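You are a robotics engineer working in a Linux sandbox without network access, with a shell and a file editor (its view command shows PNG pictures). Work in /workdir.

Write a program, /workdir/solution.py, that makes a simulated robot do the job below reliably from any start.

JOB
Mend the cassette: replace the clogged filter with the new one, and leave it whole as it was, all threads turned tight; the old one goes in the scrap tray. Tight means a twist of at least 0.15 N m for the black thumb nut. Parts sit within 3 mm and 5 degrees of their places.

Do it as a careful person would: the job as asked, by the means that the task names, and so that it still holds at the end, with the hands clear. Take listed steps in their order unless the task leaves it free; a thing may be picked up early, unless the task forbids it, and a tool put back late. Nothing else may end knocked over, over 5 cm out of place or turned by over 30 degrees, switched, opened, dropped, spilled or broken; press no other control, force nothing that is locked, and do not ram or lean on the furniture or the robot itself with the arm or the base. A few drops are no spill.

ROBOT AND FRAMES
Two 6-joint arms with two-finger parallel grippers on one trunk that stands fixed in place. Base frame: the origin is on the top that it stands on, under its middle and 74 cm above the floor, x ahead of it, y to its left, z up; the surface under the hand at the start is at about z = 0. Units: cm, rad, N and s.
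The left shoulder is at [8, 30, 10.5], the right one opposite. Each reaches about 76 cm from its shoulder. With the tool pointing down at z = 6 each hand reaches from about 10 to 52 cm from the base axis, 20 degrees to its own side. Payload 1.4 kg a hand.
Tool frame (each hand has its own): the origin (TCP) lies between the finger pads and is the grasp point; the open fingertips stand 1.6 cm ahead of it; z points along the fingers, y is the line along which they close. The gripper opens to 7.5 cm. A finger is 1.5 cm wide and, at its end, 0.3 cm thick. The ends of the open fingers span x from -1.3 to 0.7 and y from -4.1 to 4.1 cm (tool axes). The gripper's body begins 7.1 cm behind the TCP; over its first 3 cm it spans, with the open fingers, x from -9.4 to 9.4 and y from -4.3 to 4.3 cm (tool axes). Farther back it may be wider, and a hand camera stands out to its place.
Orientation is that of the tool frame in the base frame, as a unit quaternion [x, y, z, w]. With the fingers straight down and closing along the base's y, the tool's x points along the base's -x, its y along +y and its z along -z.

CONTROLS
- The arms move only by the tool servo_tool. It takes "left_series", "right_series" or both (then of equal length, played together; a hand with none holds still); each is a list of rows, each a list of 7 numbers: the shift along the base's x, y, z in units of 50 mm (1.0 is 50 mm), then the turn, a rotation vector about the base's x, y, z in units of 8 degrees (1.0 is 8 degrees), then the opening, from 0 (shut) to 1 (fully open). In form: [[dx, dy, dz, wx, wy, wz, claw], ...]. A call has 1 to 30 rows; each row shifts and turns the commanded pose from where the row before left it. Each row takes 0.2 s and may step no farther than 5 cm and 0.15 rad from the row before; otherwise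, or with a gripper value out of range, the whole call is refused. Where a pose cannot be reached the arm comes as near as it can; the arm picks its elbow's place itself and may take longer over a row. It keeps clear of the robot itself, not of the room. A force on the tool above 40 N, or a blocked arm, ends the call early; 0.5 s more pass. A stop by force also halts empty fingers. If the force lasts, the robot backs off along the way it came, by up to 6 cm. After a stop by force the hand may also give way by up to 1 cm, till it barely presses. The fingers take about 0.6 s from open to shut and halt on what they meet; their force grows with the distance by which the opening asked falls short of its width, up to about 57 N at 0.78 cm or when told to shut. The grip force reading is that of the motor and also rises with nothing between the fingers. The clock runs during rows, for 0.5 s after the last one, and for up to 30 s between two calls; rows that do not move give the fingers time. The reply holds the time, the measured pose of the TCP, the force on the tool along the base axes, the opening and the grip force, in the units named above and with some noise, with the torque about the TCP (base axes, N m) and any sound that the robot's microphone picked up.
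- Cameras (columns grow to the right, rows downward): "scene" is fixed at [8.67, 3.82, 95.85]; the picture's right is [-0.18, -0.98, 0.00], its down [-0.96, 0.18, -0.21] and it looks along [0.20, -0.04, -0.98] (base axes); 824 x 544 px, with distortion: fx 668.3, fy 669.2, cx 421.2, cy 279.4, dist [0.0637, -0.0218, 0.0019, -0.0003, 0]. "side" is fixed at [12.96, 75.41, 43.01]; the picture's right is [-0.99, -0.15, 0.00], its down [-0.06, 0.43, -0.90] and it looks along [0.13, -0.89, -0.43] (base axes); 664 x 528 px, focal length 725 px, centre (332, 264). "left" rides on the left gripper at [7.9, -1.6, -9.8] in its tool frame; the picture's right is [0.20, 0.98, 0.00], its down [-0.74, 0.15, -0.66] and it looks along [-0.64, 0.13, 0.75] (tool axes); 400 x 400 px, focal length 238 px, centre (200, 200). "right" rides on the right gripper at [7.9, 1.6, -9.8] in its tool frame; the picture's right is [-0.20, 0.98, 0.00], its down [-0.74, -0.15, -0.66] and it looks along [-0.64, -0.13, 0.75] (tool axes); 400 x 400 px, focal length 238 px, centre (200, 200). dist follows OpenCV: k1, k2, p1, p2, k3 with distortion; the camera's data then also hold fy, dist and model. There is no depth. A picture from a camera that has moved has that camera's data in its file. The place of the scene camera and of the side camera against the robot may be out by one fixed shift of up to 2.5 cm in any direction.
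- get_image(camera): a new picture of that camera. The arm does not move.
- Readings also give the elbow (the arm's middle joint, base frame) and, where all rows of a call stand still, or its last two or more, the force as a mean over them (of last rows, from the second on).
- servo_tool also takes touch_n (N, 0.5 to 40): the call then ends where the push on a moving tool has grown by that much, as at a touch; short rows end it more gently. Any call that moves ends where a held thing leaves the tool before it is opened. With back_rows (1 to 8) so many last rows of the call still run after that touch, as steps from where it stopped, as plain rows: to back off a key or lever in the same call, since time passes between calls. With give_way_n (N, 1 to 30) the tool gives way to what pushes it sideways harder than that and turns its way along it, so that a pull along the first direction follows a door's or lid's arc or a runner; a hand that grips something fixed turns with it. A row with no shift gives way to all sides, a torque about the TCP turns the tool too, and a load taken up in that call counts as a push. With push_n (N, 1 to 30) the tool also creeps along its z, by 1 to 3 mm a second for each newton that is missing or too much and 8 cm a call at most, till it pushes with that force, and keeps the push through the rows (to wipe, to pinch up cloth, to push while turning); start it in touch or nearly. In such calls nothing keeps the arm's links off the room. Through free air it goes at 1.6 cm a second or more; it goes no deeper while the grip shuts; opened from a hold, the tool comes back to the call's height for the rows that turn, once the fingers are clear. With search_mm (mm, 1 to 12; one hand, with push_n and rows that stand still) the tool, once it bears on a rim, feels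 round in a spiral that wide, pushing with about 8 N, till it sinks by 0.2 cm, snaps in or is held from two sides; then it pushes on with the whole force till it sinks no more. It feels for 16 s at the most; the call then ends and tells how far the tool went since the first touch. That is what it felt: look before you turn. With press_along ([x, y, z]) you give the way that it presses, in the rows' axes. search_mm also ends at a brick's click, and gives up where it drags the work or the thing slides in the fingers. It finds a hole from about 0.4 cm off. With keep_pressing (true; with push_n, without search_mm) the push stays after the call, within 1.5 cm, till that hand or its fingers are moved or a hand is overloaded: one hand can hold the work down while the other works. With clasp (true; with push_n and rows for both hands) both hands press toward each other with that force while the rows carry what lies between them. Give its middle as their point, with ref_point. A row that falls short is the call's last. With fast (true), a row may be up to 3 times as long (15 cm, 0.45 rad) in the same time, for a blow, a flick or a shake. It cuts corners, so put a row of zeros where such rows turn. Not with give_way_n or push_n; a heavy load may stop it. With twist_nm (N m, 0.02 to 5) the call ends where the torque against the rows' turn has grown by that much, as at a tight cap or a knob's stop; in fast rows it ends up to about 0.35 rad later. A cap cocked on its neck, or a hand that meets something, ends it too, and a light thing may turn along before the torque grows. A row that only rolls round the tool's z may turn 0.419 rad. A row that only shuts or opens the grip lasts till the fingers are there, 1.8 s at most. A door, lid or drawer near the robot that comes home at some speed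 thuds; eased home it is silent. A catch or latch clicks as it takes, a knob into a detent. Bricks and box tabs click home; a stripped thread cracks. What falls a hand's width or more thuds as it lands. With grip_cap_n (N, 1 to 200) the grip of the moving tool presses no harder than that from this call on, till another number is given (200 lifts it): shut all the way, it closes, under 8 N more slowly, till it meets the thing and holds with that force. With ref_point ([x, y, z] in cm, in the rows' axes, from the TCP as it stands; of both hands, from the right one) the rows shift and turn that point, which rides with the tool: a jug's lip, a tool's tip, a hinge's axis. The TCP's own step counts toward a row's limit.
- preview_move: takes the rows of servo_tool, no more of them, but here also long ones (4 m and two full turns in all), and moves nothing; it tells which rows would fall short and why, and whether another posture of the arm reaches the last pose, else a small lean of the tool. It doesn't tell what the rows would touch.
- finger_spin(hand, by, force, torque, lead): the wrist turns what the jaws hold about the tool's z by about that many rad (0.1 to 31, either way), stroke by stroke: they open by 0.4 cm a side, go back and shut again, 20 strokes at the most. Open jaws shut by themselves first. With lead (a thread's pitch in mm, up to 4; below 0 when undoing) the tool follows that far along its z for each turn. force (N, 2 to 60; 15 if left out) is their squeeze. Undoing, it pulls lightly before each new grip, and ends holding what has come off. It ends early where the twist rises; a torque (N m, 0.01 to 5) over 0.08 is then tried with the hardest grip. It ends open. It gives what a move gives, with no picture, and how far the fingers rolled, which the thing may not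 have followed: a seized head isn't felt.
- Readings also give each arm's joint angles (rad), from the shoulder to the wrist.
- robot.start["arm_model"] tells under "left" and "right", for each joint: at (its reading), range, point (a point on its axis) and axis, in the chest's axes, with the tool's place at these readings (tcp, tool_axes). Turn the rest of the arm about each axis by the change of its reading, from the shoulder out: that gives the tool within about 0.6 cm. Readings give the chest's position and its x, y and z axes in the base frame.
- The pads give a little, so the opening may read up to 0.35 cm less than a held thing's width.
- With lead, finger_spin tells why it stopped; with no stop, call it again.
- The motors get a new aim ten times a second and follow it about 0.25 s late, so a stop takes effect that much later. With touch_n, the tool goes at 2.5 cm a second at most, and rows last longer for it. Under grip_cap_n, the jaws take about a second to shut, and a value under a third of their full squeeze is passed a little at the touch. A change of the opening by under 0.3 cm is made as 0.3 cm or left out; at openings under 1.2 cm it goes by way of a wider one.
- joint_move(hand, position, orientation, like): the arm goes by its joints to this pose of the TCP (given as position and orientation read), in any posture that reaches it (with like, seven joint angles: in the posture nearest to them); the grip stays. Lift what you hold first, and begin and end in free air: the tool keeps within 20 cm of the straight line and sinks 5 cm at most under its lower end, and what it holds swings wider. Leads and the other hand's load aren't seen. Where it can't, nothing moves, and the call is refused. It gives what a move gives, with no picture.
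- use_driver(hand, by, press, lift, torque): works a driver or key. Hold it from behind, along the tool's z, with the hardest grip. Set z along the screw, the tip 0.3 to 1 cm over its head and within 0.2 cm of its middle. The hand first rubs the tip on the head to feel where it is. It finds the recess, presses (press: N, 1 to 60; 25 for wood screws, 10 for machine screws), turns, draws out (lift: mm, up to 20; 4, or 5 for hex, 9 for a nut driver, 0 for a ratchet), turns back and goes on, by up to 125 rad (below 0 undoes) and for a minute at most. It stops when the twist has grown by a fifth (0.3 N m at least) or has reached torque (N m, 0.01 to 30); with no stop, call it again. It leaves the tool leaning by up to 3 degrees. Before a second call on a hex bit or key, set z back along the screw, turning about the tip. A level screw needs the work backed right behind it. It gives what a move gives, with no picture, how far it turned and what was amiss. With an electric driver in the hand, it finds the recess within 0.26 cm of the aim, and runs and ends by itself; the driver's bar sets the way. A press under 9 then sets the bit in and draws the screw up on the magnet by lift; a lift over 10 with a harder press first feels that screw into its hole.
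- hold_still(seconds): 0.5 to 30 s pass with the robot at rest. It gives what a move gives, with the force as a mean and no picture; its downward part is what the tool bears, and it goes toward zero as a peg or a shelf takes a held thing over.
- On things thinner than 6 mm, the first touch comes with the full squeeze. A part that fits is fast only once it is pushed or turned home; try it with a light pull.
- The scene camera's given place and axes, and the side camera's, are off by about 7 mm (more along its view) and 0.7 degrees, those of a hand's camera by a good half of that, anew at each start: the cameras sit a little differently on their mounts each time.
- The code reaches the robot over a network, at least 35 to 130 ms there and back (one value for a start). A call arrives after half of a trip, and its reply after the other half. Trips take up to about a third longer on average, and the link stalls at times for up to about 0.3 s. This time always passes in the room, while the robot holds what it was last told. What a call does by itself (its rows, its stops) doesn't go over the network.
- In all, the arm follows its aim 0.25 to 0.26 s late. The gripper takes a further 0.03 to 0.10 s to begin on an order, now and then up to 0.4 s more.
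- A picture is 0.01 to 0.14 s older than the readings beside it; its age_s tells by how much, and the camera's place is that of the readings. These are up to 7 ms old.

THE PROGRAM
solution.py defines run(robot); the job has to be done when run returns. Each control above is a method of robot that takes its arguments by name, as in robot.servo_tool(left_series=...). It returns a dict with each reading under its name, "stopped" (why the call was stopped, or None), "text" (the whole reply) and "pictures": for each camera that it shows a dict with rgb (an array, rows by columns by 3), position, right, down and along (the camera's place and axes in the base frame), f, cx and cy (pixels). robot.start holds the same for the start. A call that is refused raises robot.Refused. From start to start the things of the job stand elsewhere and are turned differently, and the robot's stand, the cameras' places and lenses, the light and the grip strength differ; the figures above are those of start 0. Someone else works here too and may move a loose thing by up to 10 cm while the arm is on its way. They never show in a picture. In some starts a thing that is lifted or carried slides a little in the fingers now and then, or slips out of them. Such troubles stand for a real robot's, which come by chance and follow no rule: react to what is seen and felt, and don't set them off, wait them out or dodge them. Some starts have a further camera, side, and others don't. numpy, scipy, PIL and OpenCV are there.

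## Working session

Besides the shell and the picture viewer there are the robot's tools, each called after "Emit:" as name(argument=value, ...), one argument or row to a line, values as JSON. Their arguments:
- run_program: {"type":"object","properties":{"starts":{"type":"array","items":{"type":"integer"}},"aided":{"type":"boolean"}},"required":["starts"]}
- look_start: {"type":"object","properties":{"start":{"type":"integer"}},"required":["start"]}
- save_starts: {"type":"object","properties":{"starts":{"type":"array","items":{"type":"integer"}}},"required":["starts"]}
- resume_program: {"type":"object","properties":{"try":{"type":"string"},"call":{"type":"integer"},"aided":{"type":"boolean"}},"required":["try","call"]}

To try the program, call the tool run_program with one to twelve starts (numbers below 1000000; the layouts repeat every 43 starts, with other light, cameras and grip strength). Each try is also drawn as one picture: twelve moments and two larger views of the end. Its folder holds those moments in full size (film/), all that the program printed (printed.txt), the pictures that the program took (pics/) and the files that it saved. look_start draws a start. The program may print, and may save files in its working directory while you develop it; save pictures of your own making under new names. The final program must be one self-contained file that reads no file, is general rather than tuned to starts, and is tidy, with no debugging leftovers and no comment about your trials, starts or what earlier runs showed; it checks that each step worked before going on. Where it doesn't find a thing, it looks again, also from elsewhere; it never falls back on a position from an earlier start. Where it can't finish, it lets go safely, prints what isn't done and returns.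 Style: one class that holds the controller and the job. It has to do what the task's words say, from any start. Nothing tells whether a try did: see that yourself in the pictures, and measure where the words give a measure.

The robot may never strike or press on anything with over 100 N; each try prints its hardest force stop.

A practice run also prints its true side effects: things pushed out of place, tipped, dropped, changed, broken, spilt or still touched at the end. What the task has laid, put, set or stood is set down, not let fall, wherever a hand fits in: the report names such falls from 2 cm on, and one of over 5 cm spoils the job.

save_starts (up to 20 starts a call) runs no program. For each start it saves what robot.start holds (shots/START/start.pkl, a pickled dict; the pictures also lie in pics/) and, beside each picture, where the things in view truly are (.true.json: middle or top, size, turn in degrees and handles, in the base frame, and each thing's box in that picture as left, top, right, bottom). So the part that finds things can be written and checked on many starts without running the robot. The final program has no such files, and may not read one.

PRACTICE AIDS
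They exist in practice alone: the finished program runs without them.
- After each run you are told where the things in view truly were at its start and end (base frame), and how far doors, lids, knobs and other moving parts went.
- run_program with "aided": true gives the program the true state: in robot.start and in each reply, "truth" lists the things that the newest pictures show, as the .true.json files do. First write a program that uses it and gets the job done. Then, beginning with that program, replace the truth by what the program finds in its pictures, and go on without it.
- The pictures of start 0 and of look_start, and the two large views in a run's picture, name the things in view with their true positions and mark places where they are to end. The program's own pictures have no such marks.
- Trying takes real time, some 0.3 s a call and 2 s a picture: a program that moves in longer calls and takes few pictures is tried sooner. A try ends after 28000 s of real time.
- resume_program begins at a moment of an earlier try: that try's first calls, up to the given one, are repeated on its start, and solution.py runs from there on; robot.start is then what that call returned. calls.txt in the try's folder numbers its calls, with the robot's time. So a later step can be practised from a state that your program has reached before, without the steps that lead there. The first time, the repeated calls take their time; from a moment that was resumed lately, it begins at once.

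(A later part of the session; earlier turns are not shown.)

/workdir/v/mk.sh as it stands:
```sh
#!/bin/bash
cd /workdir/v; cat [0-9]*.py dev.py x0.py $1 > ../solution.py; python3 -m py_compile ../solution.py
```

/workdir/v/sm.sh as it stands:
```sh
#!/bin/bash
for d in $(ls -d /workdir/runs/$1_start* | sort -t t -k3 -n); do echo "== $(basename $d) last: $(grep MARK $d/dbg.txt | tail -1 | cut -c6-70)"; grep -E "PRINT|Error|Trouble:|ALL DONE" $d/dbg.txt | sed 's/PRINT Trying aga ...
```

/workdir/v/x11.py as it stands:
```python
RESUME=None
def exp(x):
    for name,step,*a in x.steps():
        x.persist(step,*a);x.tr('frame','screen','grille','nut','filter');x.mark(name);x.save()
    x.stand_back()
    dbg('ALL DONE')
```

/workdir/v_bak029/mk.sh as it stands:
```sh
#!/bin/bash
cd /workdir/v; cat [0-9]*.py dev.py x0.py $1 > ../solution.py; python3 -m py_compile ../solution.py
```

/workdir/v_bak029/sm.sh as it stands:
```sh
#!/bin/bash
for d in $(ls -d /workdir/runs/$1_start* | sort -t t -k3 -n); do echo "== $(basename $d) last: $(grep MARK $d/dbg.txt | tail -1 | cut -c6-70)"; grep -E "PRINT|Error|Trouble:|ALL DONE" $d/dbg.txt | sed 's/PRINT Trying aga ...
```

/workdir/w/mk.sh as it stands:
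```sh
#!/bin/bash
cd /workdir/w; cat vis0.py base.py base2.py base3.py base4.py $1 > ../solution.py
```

```bash
cd /workdir && ls && wc -l v/*.py && cat mk.sh && cat x11.py && cat sm.sh
```

```text
__pycache__
pics
runs
shots
solution.py
start0
v
v_bak029
w
    38 v/0head.py
    80 v/1geom.py
   164 v/2shape.py
   272 v/3arm.py
   134 v/4see.py
   127 v/5find.py
   166 v/6plan.py
   249 v/7hand.py
   176 v/8nuts.py
    82 v/9job.py
     9 v/cl.py
    83 v/dev.py
   399 v/e30.py
     3 v/e31.py
     4 v/e32.py
    26 v/e33.py
    57 v/e34.py
   122 v/e35.py
     4 v/ed.py
    32 v/lay.py
    21 v/lib.py
    14 v/ov.py
   187 v/p1.py
    82 v/p2.py
    30 v/t1.py
    11 v/t10.py
     3 v/t11.py
    21 v/t12.py
    19 v/t13.py
    17 v/t14.py
    55 v/t15.py
     6 v/t16.py
     8 v/t17.py
    19 v/t18.py
    10 v/t19.py
     5 v/t2.py
    10 v/t20.py
     6 v/t21.py
    19 v/t22.py
    26 v/t23.py
     4 v/t24.py
    24 v/t25.py
    18 v/t26.py
    14 v/t3.py
    12 v/t4.py
    39 v/t5.py
    20 v/t6.py
    12 v/t7.py
    10 v/t8.py
    16 v/t9.py
     0 v/x0.py
    21 v/x1.py
    17 v/x10.py
     6 v/x11.py
    14 v/x12.py
    16 v/x2.py
    17 v/x3.py
    28 v/x4.py
    23 v/x5.py
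    21 v/x6.py
    18 v/x7.py
     9 v/x8.py
     6 v/x9.py
  3161 totalcat: mk.sh: No such file or directory
```

```bash
cd /workdir && cat v/0head.py v/1geom.py v/2shape.py v/3arm.py
```

```text
"""Replace the clogged filter of the cassette and screw the cassette together again.

Lengths are in cm and angles in rad. Poses are 4x4 matrices in the base frame. The hand cameras
do all the finding; every look also refines a model of how the arm differs from its readings.
"""
import re
from contextlib import suppress
from itertools import count, islice, product
from types import SimpleNamespace

import cv2
import numpy as np
from scipy.ndimage import map_coordinates

HANDS = ("left", "right")
SIDE = {"left": 1, "right": -1}
OTHER = {"left": "right", "right": "left"}
JOINTS = [0, 1, 3, 4, 5, 6]
CARRY = 8.8                 # height of the TCP at which hand and load clear everything
TIP = 1.55                  # from the TCP to the fingertips
WRIST = (-4.4, 0, -16.6, 1)  # where the last two joint axes meet, in the tool frame
LEVEL_JOINTS = np.array([[1, 0, 0, 0, 0, 0], [0, 1, 0, -1, 0, 0], [0, 0, 1, -1, 0, 0]]).T  # motions that keep the tilt
FRICTION = np.radians([.25, .68, .5, .45, .47, .45])  # by how much a joint trails its command
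STUD, STUD_TOP, PITCH = 10.0, 5.6, .1  # the studs' distance from the cassette's middle, height and thread
SEATS = {"frame": 0.0, "clogged filter": 1.1, "new filter": 1.1, "screen": 2.7, "grille": 3.5, "nut": 4.3}
THREAD = 39.0               # the turn of a nut from tight to free
TIGHT = .45                 # the twist (N m) to which a nut is turned; the wrist's friction is up to .15 of it
NUT_GRIP = 6.15             # height of the TCP at a tight nut
GRIP = 20                   # the force (N) with which parts are carried
CELL = .5                   # of the map of the table
MAP_X, MAP_Y = np.arange(0, 60, CELL), np.arange(-85, 85, CELL)

# Errors of an arm: base shift and tilt, joint offsets, sag, backlash, camera shift and tilt.
ERROR_MEAN = np.r_[0, 0, -.25, np.radians([0, -.9, 0, 0, 0, 0, 0, 0, .3, -.1, 1, .85]),
                   np.radians([-.16, -.03, .02, -.06, -.07, -.05]), 0, .05, 0, 0, 0, 0]
ERROR_SPREAD = np.r_[.6, .6, .3, np.radians([.4, .5, 1, 1, 1, 2.5, 2.5, 2.5]),
                     np.radians([.3] * 4 + [.02] * 6), .03, .05, .04, np.radians([.1] * 3)]
ERRORS = len(ERROR_MEAN)


class Trouble(Exception):
    """A step did not work."""


# ---------------------------------------------------------------- geometry

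def rotation(vector):
    return cv2.Rodrigues(np.asarray(vector, float))[0]


def pose(position=(0, 0, 0), turn=(0, 0, 0)):
    """A pose from a position and a rotation vector or matrix."""
    out = np.eye(4)
    out[:3, :3] = turn if np.ndim(turn) == 2 else rotation(turn)
    out[:3, 3] = position
    return out


def inverse(a):
    return pose(-a[:3, :3].T @ a[:3, 3], a[:3, :3].T)


def apply(a, points):
    return np.asarray(points) @ a[:3, :3].T + a[:3, 3]


def turn_of(a):
    return cv2.Rodrigues(np.ascontiguousarray(a[:3, :3]))[0].ravel() if np.trace(a[:3, :3]) < 2.99 \
        else np.array([a[2, 1] - a[1, 2], a[0, 2] - a[2, 0], a[1, 0] - a[0, 1]]) / 2


def difference(a, b):
    """The shift and the turn, in base axes, that take pose b to pose a."""
    return np.r_[a[:3, 3] - b[:3, 3], turn_of(a[:3, :3] @ b[:3, :3].T)]


def wrap(angle, period=2 * np.pi):
    return (angle + period / 2) % period - period / 2


def distance(a, b):
    """How far the ends of a long part move from one x, y and yaw to another."""
    return np.linalg.norm([*(a[:2] - b[:2]), 10 * wrap(a[2] - b[2])])


def between(a, b, steps):
    """Rows of x, y and yaw that lead straight from one such row to another."""
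    return np.linspace(a, (*b[:2], a[2] + wrap(b[2] - a[2])), steps)


def yaw_of(a):
    return np.arctan2(a[1, 0], a[0, 0])


def flat(x, y, yaw, z=0.0):
    return pose((x, y, z), (0, 0, yaw))


def down(x, y, z, heading):
    """Fingers straight down; the hand's camera looks along the heading."""
    return flat(x, y, heading, z) @ np.diag([-1.0, 1, -1, 1])


def raised(a, height):
    return pose((0, 0, height)) @ a


def at_height(a, z):
    return raised(a, z - a[2, 3])


def project(picture, points):
    """Pixels of points that are given in the camera's frame."""
    return points[..., :2] / np.maximum(points[..., 2:], .1) * picture["f"] + [picture["cx"] - .5, picture["cy"] - .5]


def corners(size):
    return np.array([(x, y, z) for x in (-.5, .5) for y in (-.5, .5) for z in (0, 1)]) * size


# ---------------------------------------------------------------- what the things look like
# An edge point is a row: x, y, z where it faces away from the camera, z where it faces the camera (NaN if
# shading makes it unclear there), outward normal (2), and +1 if the thing's own colour channel is brighter inside than outside.

def rectangle(length, width, top, bottom=None, sign=1, step=.5, margin=.5, at=(0, 0)):
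    rows = []
    for span, reach, along, across in ((length, width, (1, 0), (0, 1)), (width, length, (0, 1), (1, 0))):
        count = int(np.floor((span - 2 * margin) / step)) + 1
        for t in (np.arange(count) - (count - 1) / 2) * step:
            for normal in (np.array(across), -np.array(across)):
                place = np.multiply(along, t) + normal * reach / 2 + at
                rows.append([*place, top, top if bottom is None else bottom, *normal, sign])
    return rows


def circle(radius, top, bottom, sign, count):
    angles = np.arange(count) * 2 * np.pi / count
    return [[radius * c, radius * s, top, bottom, c, s, sign] for c, s in zip(np.cos(angles), np.sin(angles))]


def shape(size, channel, contrast, *edges, floor=-255, vague=0):
    """The channel weighs red, green and blue, and all below the floor is alike in it.

    The contrast is that of a clear edge in that channel; the edges are known to within vague (cm).
    """
    return SimpleNamespace(size=size, channel=np.array(channel, np.float32), contrast=contrast,
                           edges=np.vstack(edges), floor=floor, vague=vague)


SLOT = 1.3  # from one slot of the grille to the next
RED, GREEN, BLUE = np.eye(3)
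FILTER = shape((16.8, 5, 1.6), GREEN, 15, rectangle(16.8, 5, 1.6), rectangle(16.3, 4.5, 1.6, sign=-1))
NUT = shape((2.6, 2.6, 1.4), BLUE, 15, circle(1.28, 1.4, .6, -1, 48))
SHAPES = {
    "grille": shape((22.8, 5.6, .8), RED, 25, rectangle(22.8, 5.6, .8, np.nan),
                    *(rectangle(.9, 4.2, .8, None, -1, .7, .3, (i * SLOT, 0)) for i in range(-6, 7))),
    "screen": shape((22.8, 5.6, .8), (0, -1, 1), 8, rectangle(22.8, 5.6, .8, np.nan),
                    *(rectangle(8.15, 4.55, .8, None, -1, .4, at=(x, 0)) for x in (-4.29, 4.29))),
    "frame": shape((22.8, 6, 2.7), RED, 12,
                   *(rectangle(2.87, 5.55, 2.7, None, 1, .3, .35, (x, 0)) for x in (-9.9, 9.9)),
                   *(rectangle(3, .41, 2.1, at=(x, y)) for x in (-6.9, 6.9) for y in (-2.76, 2.76)),
                   *(rectangle(9, .41, 1, at=(0, y)) for y in (-2.76, 2.76))),
    "tray": shape((21.5, 10, 2.8), (1, -1.6, 0), 15, rectangle(21.5, 10, 2.8, margin=1), floor=0, vague=.3),
    "clogged filter": FILTER, "new filter": FILTER, "left nut": NUT, "right nut": NUT,
}

# Straight outlines of the open fingers as the left camera sees them: from, to, side, points.
FINGER_LINES = np.array([
    [.70, -2.43, -5.22, .69, -.68, -1.01, -1, 14], [.66, -.65, -.5, .65, -.36, 1.15, -1, 5],
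    [.66, -.22, 1.56, .64, -.08, 1.54, -1, 2], [-.76, .04, 1.07, -6.16, -.3, -4.88, -1, 18],
    [-5.07, .2, -3.69, -.81, -.04, 1.08, 1, 14], [-.45, -.01, 1.45, .3, 0, 1.53, 1, 3],
    [.64, .08, 1.54, .66, .22, 1.56, 1, 2], [.67, .34, 1.15, .66, .77, -1.15, 1, 7],
    [.67, .92, -1.54, .68, 2.23, -4.69, 1, 12], [.59, 2.39, -4.95, .56, 2.44, -6.7, 1, 8],
    [.07, -2.5, -7.05, .05, -.37, -7.05, 0, 8]])
FINGER_HULL = np.array([(x, y, 1.65) for x in (.75, -.7) for y in (-.15, .35)] + [(.75, 1, -1.4)]
                       + [(x, y, z) for x in (.75, -6.4) for y in (-.5, 2.6) for z in (-5, -7.2)])
BODY_HULL = np.array([(x, y, z) for x in (-8, 3) for y in (-6, 6) for z in (-7, -18)])
HAND_BALLS = np.array([(-4.4, 0, -10, 5.5), (2, 0, -10, 4.3), (8.6, 0, -10.5, 3.3), (-4.4, 0, -16.6, 4.5)])  # x, y, z, radius
HAND_OUTLINE = np.array([(-9, -5, -8), (-9, 5, -8), (3, -6, -8), (3, 6, -8), (10.5, -2.5, -10), (10.5, 2.5, -10)])
LEFT_CAMERA = pose((7.865, -1.627, -9.766), rotation(turn_of(np.array(
    [[.2026, -.7385, -.6431], [.9793, .1531, .1327], [0, -.6566, .7542]]))))


def shade(rgb, shape):
    """The picture in a shape's own colour channel."""
    return np.maximum(rgb @ shape.channel, shape.floor)


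def chroma(rgb):
    """The colour without its brightness: green and blue against red."""
    logs = np.log(cv2.GaussianBlur(rgb.astype(np.float32), (0, 0), 1.5) + 4)
    return logs[..., 1:] - logs[..., :1]


def hide(mask, picture, points):
    """Marks the hull of points (camera frame) in a mask."""
    hull = cv2.convexHull(np.clip(project(picture, points), -3000, 3000).astype(np.int32))
    cv2.fillConvexPoly(mask, hull, 1)
    cv2.polylines(mask, [hull], True, 1, 3)


def find_edges(image, picture, points, tangents, outward, reach):
    """Looks across each expected edge (camera frame) for the steepest fall in brightness.

    Returns the pixels, their normals, how far along them the edge lies, and its strength.
    """
    pixels = project(picture, points)
    along = project(picture, points + .01 * tangents) - pixels
    along /= np.linalg.norm(along, axis=1)[:, None] + 1e-12
    normals = along[:, ::-1] * (-1, 1)
    normals *= np.sign(((project(picture, points + .01 * outward) - pixels) * normals).sum(1))[:, None]
    steps = np.arange(-reach - 1, reach + 1.01, .25)
    samples = pixels[:, None, None] + normals[:, None, None] * steps[:, None, None] + along[:, None, None] * np.c_[[-1, 0, 1]]
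    profile = map_coordinates(image, [samples[..., 1], samples[..., 0]], order=1, mode="nearest").mean(2)
    fall, steps = profile[:, :-4] - profile[:, 4:], steps[2:-2]
    best = (fall * np.exp(-.5 * (steps / reach) ** 2))[:, 2:-2].argmax(1) + 2
    before, peak, after = (fall[np.arange(len(best)), best + k] for k in (-2, 0, 2))
    offsets = steps[best] + .5 * np.clip(.5 * (before - after) / np.minimum(before - 2 * peak + after, -1e-6), -1, 1)
    return pixels, normals, offsets, peak


def fit_edges(image, picture, hidden, edges_at, guess, spread, reaches, contrast, start=None):
    """Fits a pose (camera frame) to edges in an image, given a guess with a 6x6 covariance.

    edges_at(eye) gives points, tangents and normals towards the dark, all in the thing's frame.
    """
    change, weight = np.zeros(7), np.zeros((7, 7))
    weight[:6, :6], weight[6, 6] = np.linalg.inv(spread), 4.0
    if start is not None:
        change[:6] = difference(inverse(guess) @ start, np.eye(4))
    for reach in reaches:
        now = guess @ pose(change[:3], change[3:6])
        points, tangents, outward = edges_at(inverse(now)[:3, 3])
        pixels, normals, offsets, strength = find_edges(
            image, picture, apply(now, points), tangents @ now[:3, :3].T, outward @ now[:3, :3].T, reach)
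        cells = np.clip(np.rint(pixels), 0, np.array(hidden.shape[::-1]) - 1).astype(int)
        shown = ~hidden[cells[:, 1], cells[:, 0]]
        targets = (pixels * normals).sum(1) + offsets
        for _ in range(4):
            now = guess @ pose(change[:3], change[3:6])
            seen = apply(now, points)
            depth = np.maximum(seen[:, 2:], .1)
            misses = targets - (project(picture, seen) * normals).sum(1) - change[6]
            slope = picture["f"] * np.c_[normals, -(normals * seen[:, :2]).sum(1)[:, None] / depth] / depth @ now[:3, :3]
            jacobian = np.c_[slope, np.cross(points, slope), np.ones(len(points))]
            trust = shown * np.clip(strength / contrast - .2, 0, 1) / (1 + (misses / (.3 * reach)) ** 2) ** 2 / (.25 * reach) ** 2
            information = jacobian.T @ (jacobian * trust[:, None]) + weight
            change += np.linalg.solve(information, jacobian.T @ (trust * misses) - weight @ change)
    matched = shown & (np.abs(misses) < .9) & (strength > .3 * contrast)
    return SimpleNamespace(pose=guess @ pose(change[:3], change[3:6]), change=change[:6], shown=shown, matched=matched,
                           spread=np.linalg.inv(information)[:6, :6], share=matched.sum() / max(shown.sum(), 1),
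                           surprise=change[:6] @ weight[:6, :6] @ change[:6])


def outline(edges, eye):
    """Points, tangents and normals towards the dark of a thing's edges as seen from the eye."""
    facing = ((eye[:2] - edges[:, :2]) * edges[:, 4:6]).sum(1) > 0
    heights = np.where(facing, edges[:, 3], edges[:, 2])
    edges, heights = edges[np.isfinite(heights)], heights[np.isfinite(heights)]
    return (np.c_[edges[:, :2], heights], np.c_[-edges[:, 5], edges[:, 4], 0 * heights],
            np.c_[edges[:, 4:6] * edges[:, 6:], 0 * heights])


def camera_on_hand(picture, hand):
    """Measures where a hand's camera sits in the tool frame, from a picture of the open fingers."""
    blue = picture["rgb"][:, ::SIDE[hand], 2].astype(np.float32)
    points, tangents = [], []
    for line in FINGER_LINES:
        for t in np.linspace(0, 1, int(line[7])):
            points.append(line[:3] * (1 - t) + line[3:6] * t + (0, 3.75 * line[6], 0))
            tangents.append((line[3:6] - line[:3]) / np.linalg.norm(line[3:6] - line[:3]))
    points, tangents = apply(inverse(LEFT_CAMERA), points), np.array(tangents) @ LEFT_CAMERA[:3, :3]
    outward = np.cross(points, tangents)
    normals = outward[:, :2] / np.linalg.norm(outward[:, :2], axis=1)[:, None]
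    rise = np.dstack(np.gradient(cv2.GaussianBlur(np.log(blue + 10), (0, 0), 1.5))[::-1])
    shifts = np.mgrid[-.8:.81:.08, -.8:.81:.08, -1.5:1.51:.15].reshape(3, -1).T
    cells = np.clip(np.rint(project(picture, points + shifts[:, None])), 0, len(blue) - 1).astype(int)
    scores = np.clip(-(rise[cells[..., 1], cells[..., 0]] * normals).sum(2), -.03, .08).sum(1)
    fit = fit_edges(blue, picture, np.zeros(blue.shape, bool), lambda eye: (points, tangents, outward),
                    pose(shifts[scores.argmax()]), np.diag([.3, .3, .5, .0045, .0045, .0045]) ** 2, (4, 3, 2, 1.5, 1.5), 20)
    camera = LEFT_CAMERA @ inverse(fit.pose)
    return np.diag([1, SIDE[hand], 1, 1]) @ camera @ np.diag([SIDE[hand], 1, 1, 1]), fit.share


class CassetteJob:
    def __init__(self, robot):
        self.robot = robot
        self.reading = robot.start
        self.arms = {hand: self.new_arm(hand, i) for i, hand in enumerate(HANDS)}
        self.things = {name: SimpleNamespace(name=name, shape=shape, level=0.0, fallen=False, tried=[],
                                             slot=slice(at, at + 3), tilt=slice(at + 3, at + 6))
                       for at, (name, shape) in zip(count(2 * ERRORS, 6), SHAPES.items())}
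        self.stack = [self.things[name] for name in ("frame", "clogged filter", "screen", "grille")]
        for thing in self.stack:
            thing.level = SEATS[thing.name]
        self.undone = dict.fromkeys(HANDS, 0.0)  # how far each nut has been unscrewed; None while it is off
        self.home = self.bench = None  # x, y and yaw at which the cassette belongs, and at which it is worked on
        self.loose = []  # the things known to lie about on their own
        self.votes = np.zeros((len(MAP_Y), len(MAP_X)))  # above 0 where the table is bare but for those
        # One estimate holds the errors of both arms and, of every thing, x, y and yaw (its slot) and
        # the height, roll and pitch by which it is off its level if it has fallen (its tilt).
        self.state = np.r_[ERROR_MEAN, ERROR_MEAN, np.zeros(6 * len(SHAPES))]
        self.doubt = np.diag(np.r_[ERROR_SPREAD, ERROR_SPREAD, np.zeros(6 * len(SHAPES))] ** 2)
        self.take_reading(robot.start)

    # ------------------------------------------------------------ the arms

    def new_arm(self, hand, index):
        model, picture = self.reading["arm_model"][hand], self.reading["pictures"][hand]
        chest = pose(self.reading["chest position"], np.array(self.reading["chest axes"]).T)
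        axes = np.array(model["axis"])[JOINTS] @ chest[:3, :3].T
        tool = pose(model["tcp"], rotation(turn_of(np.array(model["tool_axes"]).T)))
        at = np.array(model["at"])[JOINTS]
        return SimpleNamespace(
            at=at, q=at, limits=np.array(model["range"])[JOINTS], points=apply(chest, model["point"])[JOINTS],
            axes=axes / np.linalg.norm(axes, axis=1)[:, None], tool=chest @ tool,
            errors=slice(index * ERRORS, (index + 1) * ERRORS), slack=np.zeros(6), lag=np.zeros(6),
            lens=picture, camera=camera_on_hand(picture, hand)[0], gap=7.5, held=None, grasp=None,
            resting=False, clamping=False, table_colour=None, bound=abs(model["point"][0][1]) + 13.5)

    def chain(self, hand, q):
        """The tool's pose as the readings give it at these joint angles, and its Jacobian."""
        arm, frame, points, axes = self.arms[hand], np.eye(4), [], []
        for point, axis, angle in zip(arm.points, arm.axes, q - arm.at):
            points.append(apply(frame, point))
            axes.append(frame[:3, :3] @ axis)
            turn = rotation(axis * angle)
            frame = frame @ pose(point - turn @ point, turn)
        tool = frame @ arm.tool
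        return tool, np.c_[np.cross(axes, tool[:3, 3] - points), axes].T

    def tool(self, hand, q=None, slack=None, state=None):
        """Where the tool truly is."""
        arm = self.arms[hand]
        q = arm.q if q is None else q
        errors = (self.state if state is None else state)[arm.errors]
        sag = np.r_[0, errors[11:15], 0] * -self.chain(hand, q)[1][2] / 30
        play = errors[15:21] * (arm.slack if slack is None else slack)
        base = pose(arm.points[0] + errors[:3], (errors[3], errors[4], 0)) @ pose(-arm.points[0])
        return base @ self.chain(hand, q + errors[5:11] + sag + play)[0]

    def eye(self, hand, q=None, slack=None, state=None):
        """Where the hand's camera truly is."""
        errors = (self.state if state is None else state)[self.arms[hand].errors]
        return self.tool(hand, q, slack, state) @ self.arms[hand].camera @ pose(errors[21:24], errors[24:27])

    def roll_for(self, hand, goal):
        """The roll joint's angle, roughly, for a pose with the fingers down."""
        x, y = (goal @ WRIST)[:2] - self.arms[hand].points[0, :2]
        return wrap(yaw_of(-goal) - np.arctan2(y, x))

    def joints_for(self, hand, goal, near=None, slack=np.zeros(6)):
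        """Joint angles that truly put the tool at the goal, or None."""
        arm, roll = self.arms[hand], self.roll_for(hand, goal)
        x, y = (goal @ WRIST)[:2] - arm.points[0, :2]
        q = np.array([-np.arctan2(y, x) * SIDE[hand], .3, 1.7, 1.1, 1.57, roll * SIDE[hand]]) if near is None else near
        scale = np.repeat([1, 20], 3)
        for _ in range(14):
            miss = difference(goal, self.tool(hand, q, slack)) * scale
            if np.abs(miss).max() < .004:
                return q
            jacobian = self.chain(hand, q)[1] * scale[:, None]
            step = np.linalg.solve(jacobian.T @ jacobian + .2 * np.eye(6), jacobian.T @ miss)
            q = q + step * min(1, .5 / np.abs(step).max())
        return None

    def joint_room(self, hand, goal):
        """How far (rad) the joints stay from their limits at the goal; below 0 it is out of reach."""
        q, limits = self.joints_for(hand, goal), self.arms[hand].limits
        return -1.0 if q is None else min((q - limits[:, 0]).min(), (limits[:, 1] - q).min())

    def balls(self, hand, tool):
        """Rows of x, y, z and radius that enclose a hand, its camera and the motor in front of its wrist."""
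        wrist = (tool @ WRIST)[:3]
        outward = (wrist - self.arms[hand].points[0]) * (1, 1, 0)
        return np.vstack([np.c_[apply(tool, HAND_BALLS[:, :3]), HAND_BALLS[:, 3]],
                          [*wrist + 7.5 * outward / np.linalg.norm(outward), 3]])

    def room(self, hand, goal, load=()):
        """The joints' room at the goal; below 0 also if hand or load come too near the robot or past the table's side."""
        arm, other = self.arms[hand], OTHER[hand]
        wrist = (goal @ WRIST)[:2]
        outward = wrist - arm.points[0, :2]
        points = np.vstack([apply(goal, np.vstack([HAND_OUTLINE, *load]))[:, :2], wrist + 13 * outward / np.linalg.norm(outward)])
        if (points[:, 1] * SIDE[hand]).max() > arm.bound or np.linalg.norm(points, axis=1).min() < 8.5:
            return -1.0
        if (np.linalg.norm(points - arm.points[0, :2], axis=1).min() < 8.6 - .6 * goal[2, 3]
                or self.reaches(goal[:2, 3])[hand] < 15 - .25 * goal[2, 3]):
            return -1.0
        still = self.arms[other].clamping or self.arms[other].resting
        own, others = self.balls(hand, goal)[:, None], self.balls(other, self.tool(other) if still else self.rest_pose(other))
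        if (np.linalg.norm((own - others)[..., :3], axis=2) - (own + others)[..., 3]).min() < (.7 if self.arms[other].clamping else 2):
            return -1.0
        return self.joint_room(hand, goal)

    def take_reading(self, reply):
        self.reading = reply
        for hand, arm in self.arms.items():
            q = np.array(reply[hand + "_joint angles"])[JOINTS]
            tool, jacobian = self.chain(hand, q)
            jacobian = jacobian[:3]
            q = q + jacobian.T @ np.linalg.solve(jacobian @ jacobian.T + 900 * np.eye(3), reply[hand + "_position"] - tool[:3, 3])
            moved = q - arm.q
            arm.slack = np.clip(arm.slack + moved / .003, -1, 1)
            arm.q, arm.lag = q, arm.lag - moved
            offsets = np.arange(5, 11) + arm.errors.start
            self.doubt[offsets, offsets] += 1e-6 * np.abs(moved)

    def rows(self, hand, commands, stride=1):
        """The rows that command these joint angles, more than one where a step is too long."""
        arm, rows = self.arms[hand], []
        last = self.chain(hand, arm.q + arm.lag)[0]
        for q in commands:
            command = self.chain(hand, q)[0]
            step = difference(command, last)
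            step[:3] = command[:3, 3].round(2) - last[:3, 3].round(2)
            parts = 1 + int(max(np.linalg.norm(step[:3]) / 4.5, np.linalg.norm(step[3:]) / .145) / stride)
            rows += [[*map(float, step[:3] / 5 / parts), *map(float, np.degrees(step[3:]) / 8 / parts), arm.gap / 7.5]] * parts
            last = command
        return rows

    def play(self, hand, commands, **options):
        """Commands joint angles. Returns why the arm was stopped, if it was."""
        arm, rows = self.arms[hand], self.rows(hand, commands, 3 if options.get("fast") else 1)
        for i in range(0, len(rows), 30):
            self.take_reading(self.robot.servo_tool(**{hand + "_series": rows[i:i + 30]}, **options))
            cut_short = self.reading["stopped"] or any("out of reach" in key for key in self.reading)
            if cut_short:
                break
        arm.lag = np.zeros(6) if cut_short else commands[-1] - arm.q
        for side, other in self.arms.items():
            if other.held and self.reading[side + "_finger_gap"] < other.held.shape.size[1] - .8:
                self.lose(side)
        return self.reading["stopped"]

    def passable(self, hand, path):
        """Through how many of these joint angles the arm can go before it would meet the robot itself."""
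        reply = self.robot.preview_move(**{hand + "_series": self.rows(hand, path, 99)})
        short = re.search(r"fall short: rows? (\d+)", reply["text"])
        return int(short.group(1)) - 1 if short else len(path)

    def follow(self, hand, path, **options):
        """Moves through joint angles and leads every joint by its friction."""
        arm, commands = self.arms[hand], []
        before, lead = arm.q, arm.lag
        for q in path:
            push = np.clip((q - before) / .002, -1, 1)
            before, lead = q, np.clip(lead + 1.7 * FRICTION * push, -.85 * FRICTION, .85 * FRICTION)
            commands.append(q + lead)
        return self.play(hand, commands, **options)

    def wiggle(self, hand, path):
        """Moves through joint angles with a slight wiggle that frees the joints, and lets it die away."""
        pattern = FRICTION * (1, 1, -1, 1, 1, 1)
        strengths = [2.5] * len(path) + list(np.linspace(2.5, .8, 6)) + [0]
        return self.play(hand, [path[min(i, len(path) - 1)] + (-1) ** i * strength * pattern for i, strength in enumerate(strengths)])

    def set_gap(self, hand, gap, force=200):
        arm = self.arms[hand]
        arm.gap = float(gap)
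        self.play(hand, [arm.q + arm.lag] * 2, grip_cap_n=force)
        return self.reading[hand + "_finger_gap"]

    def line(self, hand, goal, step=2.5):
        """Joint angles along which the wrist goes straight to the goal and slows down there."""
        arm = self.arms[hand]
        if goal is None or self.joint_room(hand, goal) < -.02:
            raise Trouble(f"a place is out of the {hand} hand's reach")
        end = self.joints_for(hand, goal)
        change = end - arm.q
        first, last = (self.chain(hand, q)[0] @ WRIST for q in (arm.q, end))
        steps = 1 + int(np.linalg.norm(last - first) / step + abs(change[5]) / .25 + abs(change[1:4].sum()) / .1)
        path, shares = [], np.cumsum([4] * (steps - 1) + [3, 2, 1])
        for t in shares / shares[-1]:
            q = arm.q + t * change
            for _ in range(3):
                tool, jacobian = self.chain(hand, q)
                wrist = (tool @ WRIST)[:3]
                slope = (jacobian[:3] + np.cross(jacobian[3:].T, wrist - tool[:3, 3]).T) @ LEVEL_JOINTS
                q = q + LEVEL_JOINTS @ np.linalg.solve(slope, (first + t * (last - first))[:3] - wrist)
            path.append(q)
        return path

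    def move(self, hand, goal, step=2.5):
        stop = self.follow(hand, self.line(hand, goal, step))
        if stop or np.linalg.norm((self.tool(hand) - goal)[:3, 3]) > 3.5:
            raise Trouble(f"the {hand} hand did not arrive ({stop or 'it lags behind'})")

    def settle(self, hand, goal, within=.1):
        """Brings the tool exactly to a pose nearby, in free air. Returns how far off it stays."""
        arm, gain = self.arms[hand], 1.0
        for again in range(6):
            self.wiggle(hand, [arm.q + gain * (self.line(hand, goal)[-1] - arm.q)])
            miss = np.linalg.norm(difference(goal, self.tool(hand)) * (1, 1, .7, 4, 4, 8))
            if again and self.tool(hand)[2, 3] > goal[2, 3] + .55:
                raise Trouble(f"something is in the way of the {hand} hand")
            arm.lag, gain = np.zeros(6), .8
            if miss < within:
                break
        return miss

    def leaning(self, hand, goal, angle):
        """The pose with the fingers leaning away from the arm's base, which lengthens its reach."""
        x, y = goal[:2, 3] - self.arms[hand].points[0, :2]
        return pose(goal[:3, 3], rotation(np.array([y, -x, 0]) * angle / np.hypot(x, y)) @ goal[:3, :3])

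    def overhead(self, hand, goal, spacious=False):
        """A reachable pose at carrying height over a pose; if spacious, also where a long load has room to turn."""
        x, y, z = goal[:3, 3]
        if spacious:
            x = np.clip(x, 23.5, 35)
        for angle in np.arange(0, .4, .04):
            height = max(z, CARRY + (9 * angle if self.arms[hand].held else 0))
            stop = self.leaning(hand, pose((x, y, height), goal[:3, :3]), angle)
            if self.joint_room(hand, stop) > .06:
                return stop
        return None

    def rise(self, hand, straight):
        """Lifts the tool to carrying height, the first so many cm slowly and straight up if it can."""
        top = raised(self.tool(hand), straight)
        if self.joint_room(hand, top) > .02:
            self.move(hand, top, .6)
            self.move(hand, self.overhead(hand, top))
        else:
            self.move(hand, self.overhead(hand, top), .6)

    def travel(self, hand, goal):
        """Goes up, across and down to a pose, with the other arm out of the way."""
        arm, other = self.arms[hand], self.arms[OTHER[hand]]
        if not (other.resting or other.clamping):
            self.rest(OTHER[hand])
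        arm.resting = False
        self.cross(hand, goal)

    def cross(self, hand, goal):
        here, held = self.tool(hand), self.arms[hand].held
        if np.linalg.norm(difference(goal, here) * (1, 1, 0, 0, 0, 10)) > .7:
            spacious = bool(held) and held.shape.size[0] > 5
            for stop in (self.overhead(hand, here), self.overhead(hand, here, spacious),
                         self.overhead(hand, goal, spacious), self.overhead(hand, goal)):
                if stop is not None and all(np.linalg.norm(difference(stop, other) * (1, 1, 1, 0, 0, 10)) > .6
                                            for other in (goal, self.tool(hand))):
                    self.move(hand, stop)
        self.move(hand, goal)

    def rest_pose(self, hand):
        arm = self.arms[hand]
        return down(29 if arm.held else 25, SIDE[hand] * min(arm.bound - 10.5, 38), CARRY if arm.held else 12, 0)

    def rest(self, hand):
        if not self.arms[hand].resting:
            self.cross(hand, self.rest_pose(hand))
            self.arms[hand].resting = True
```

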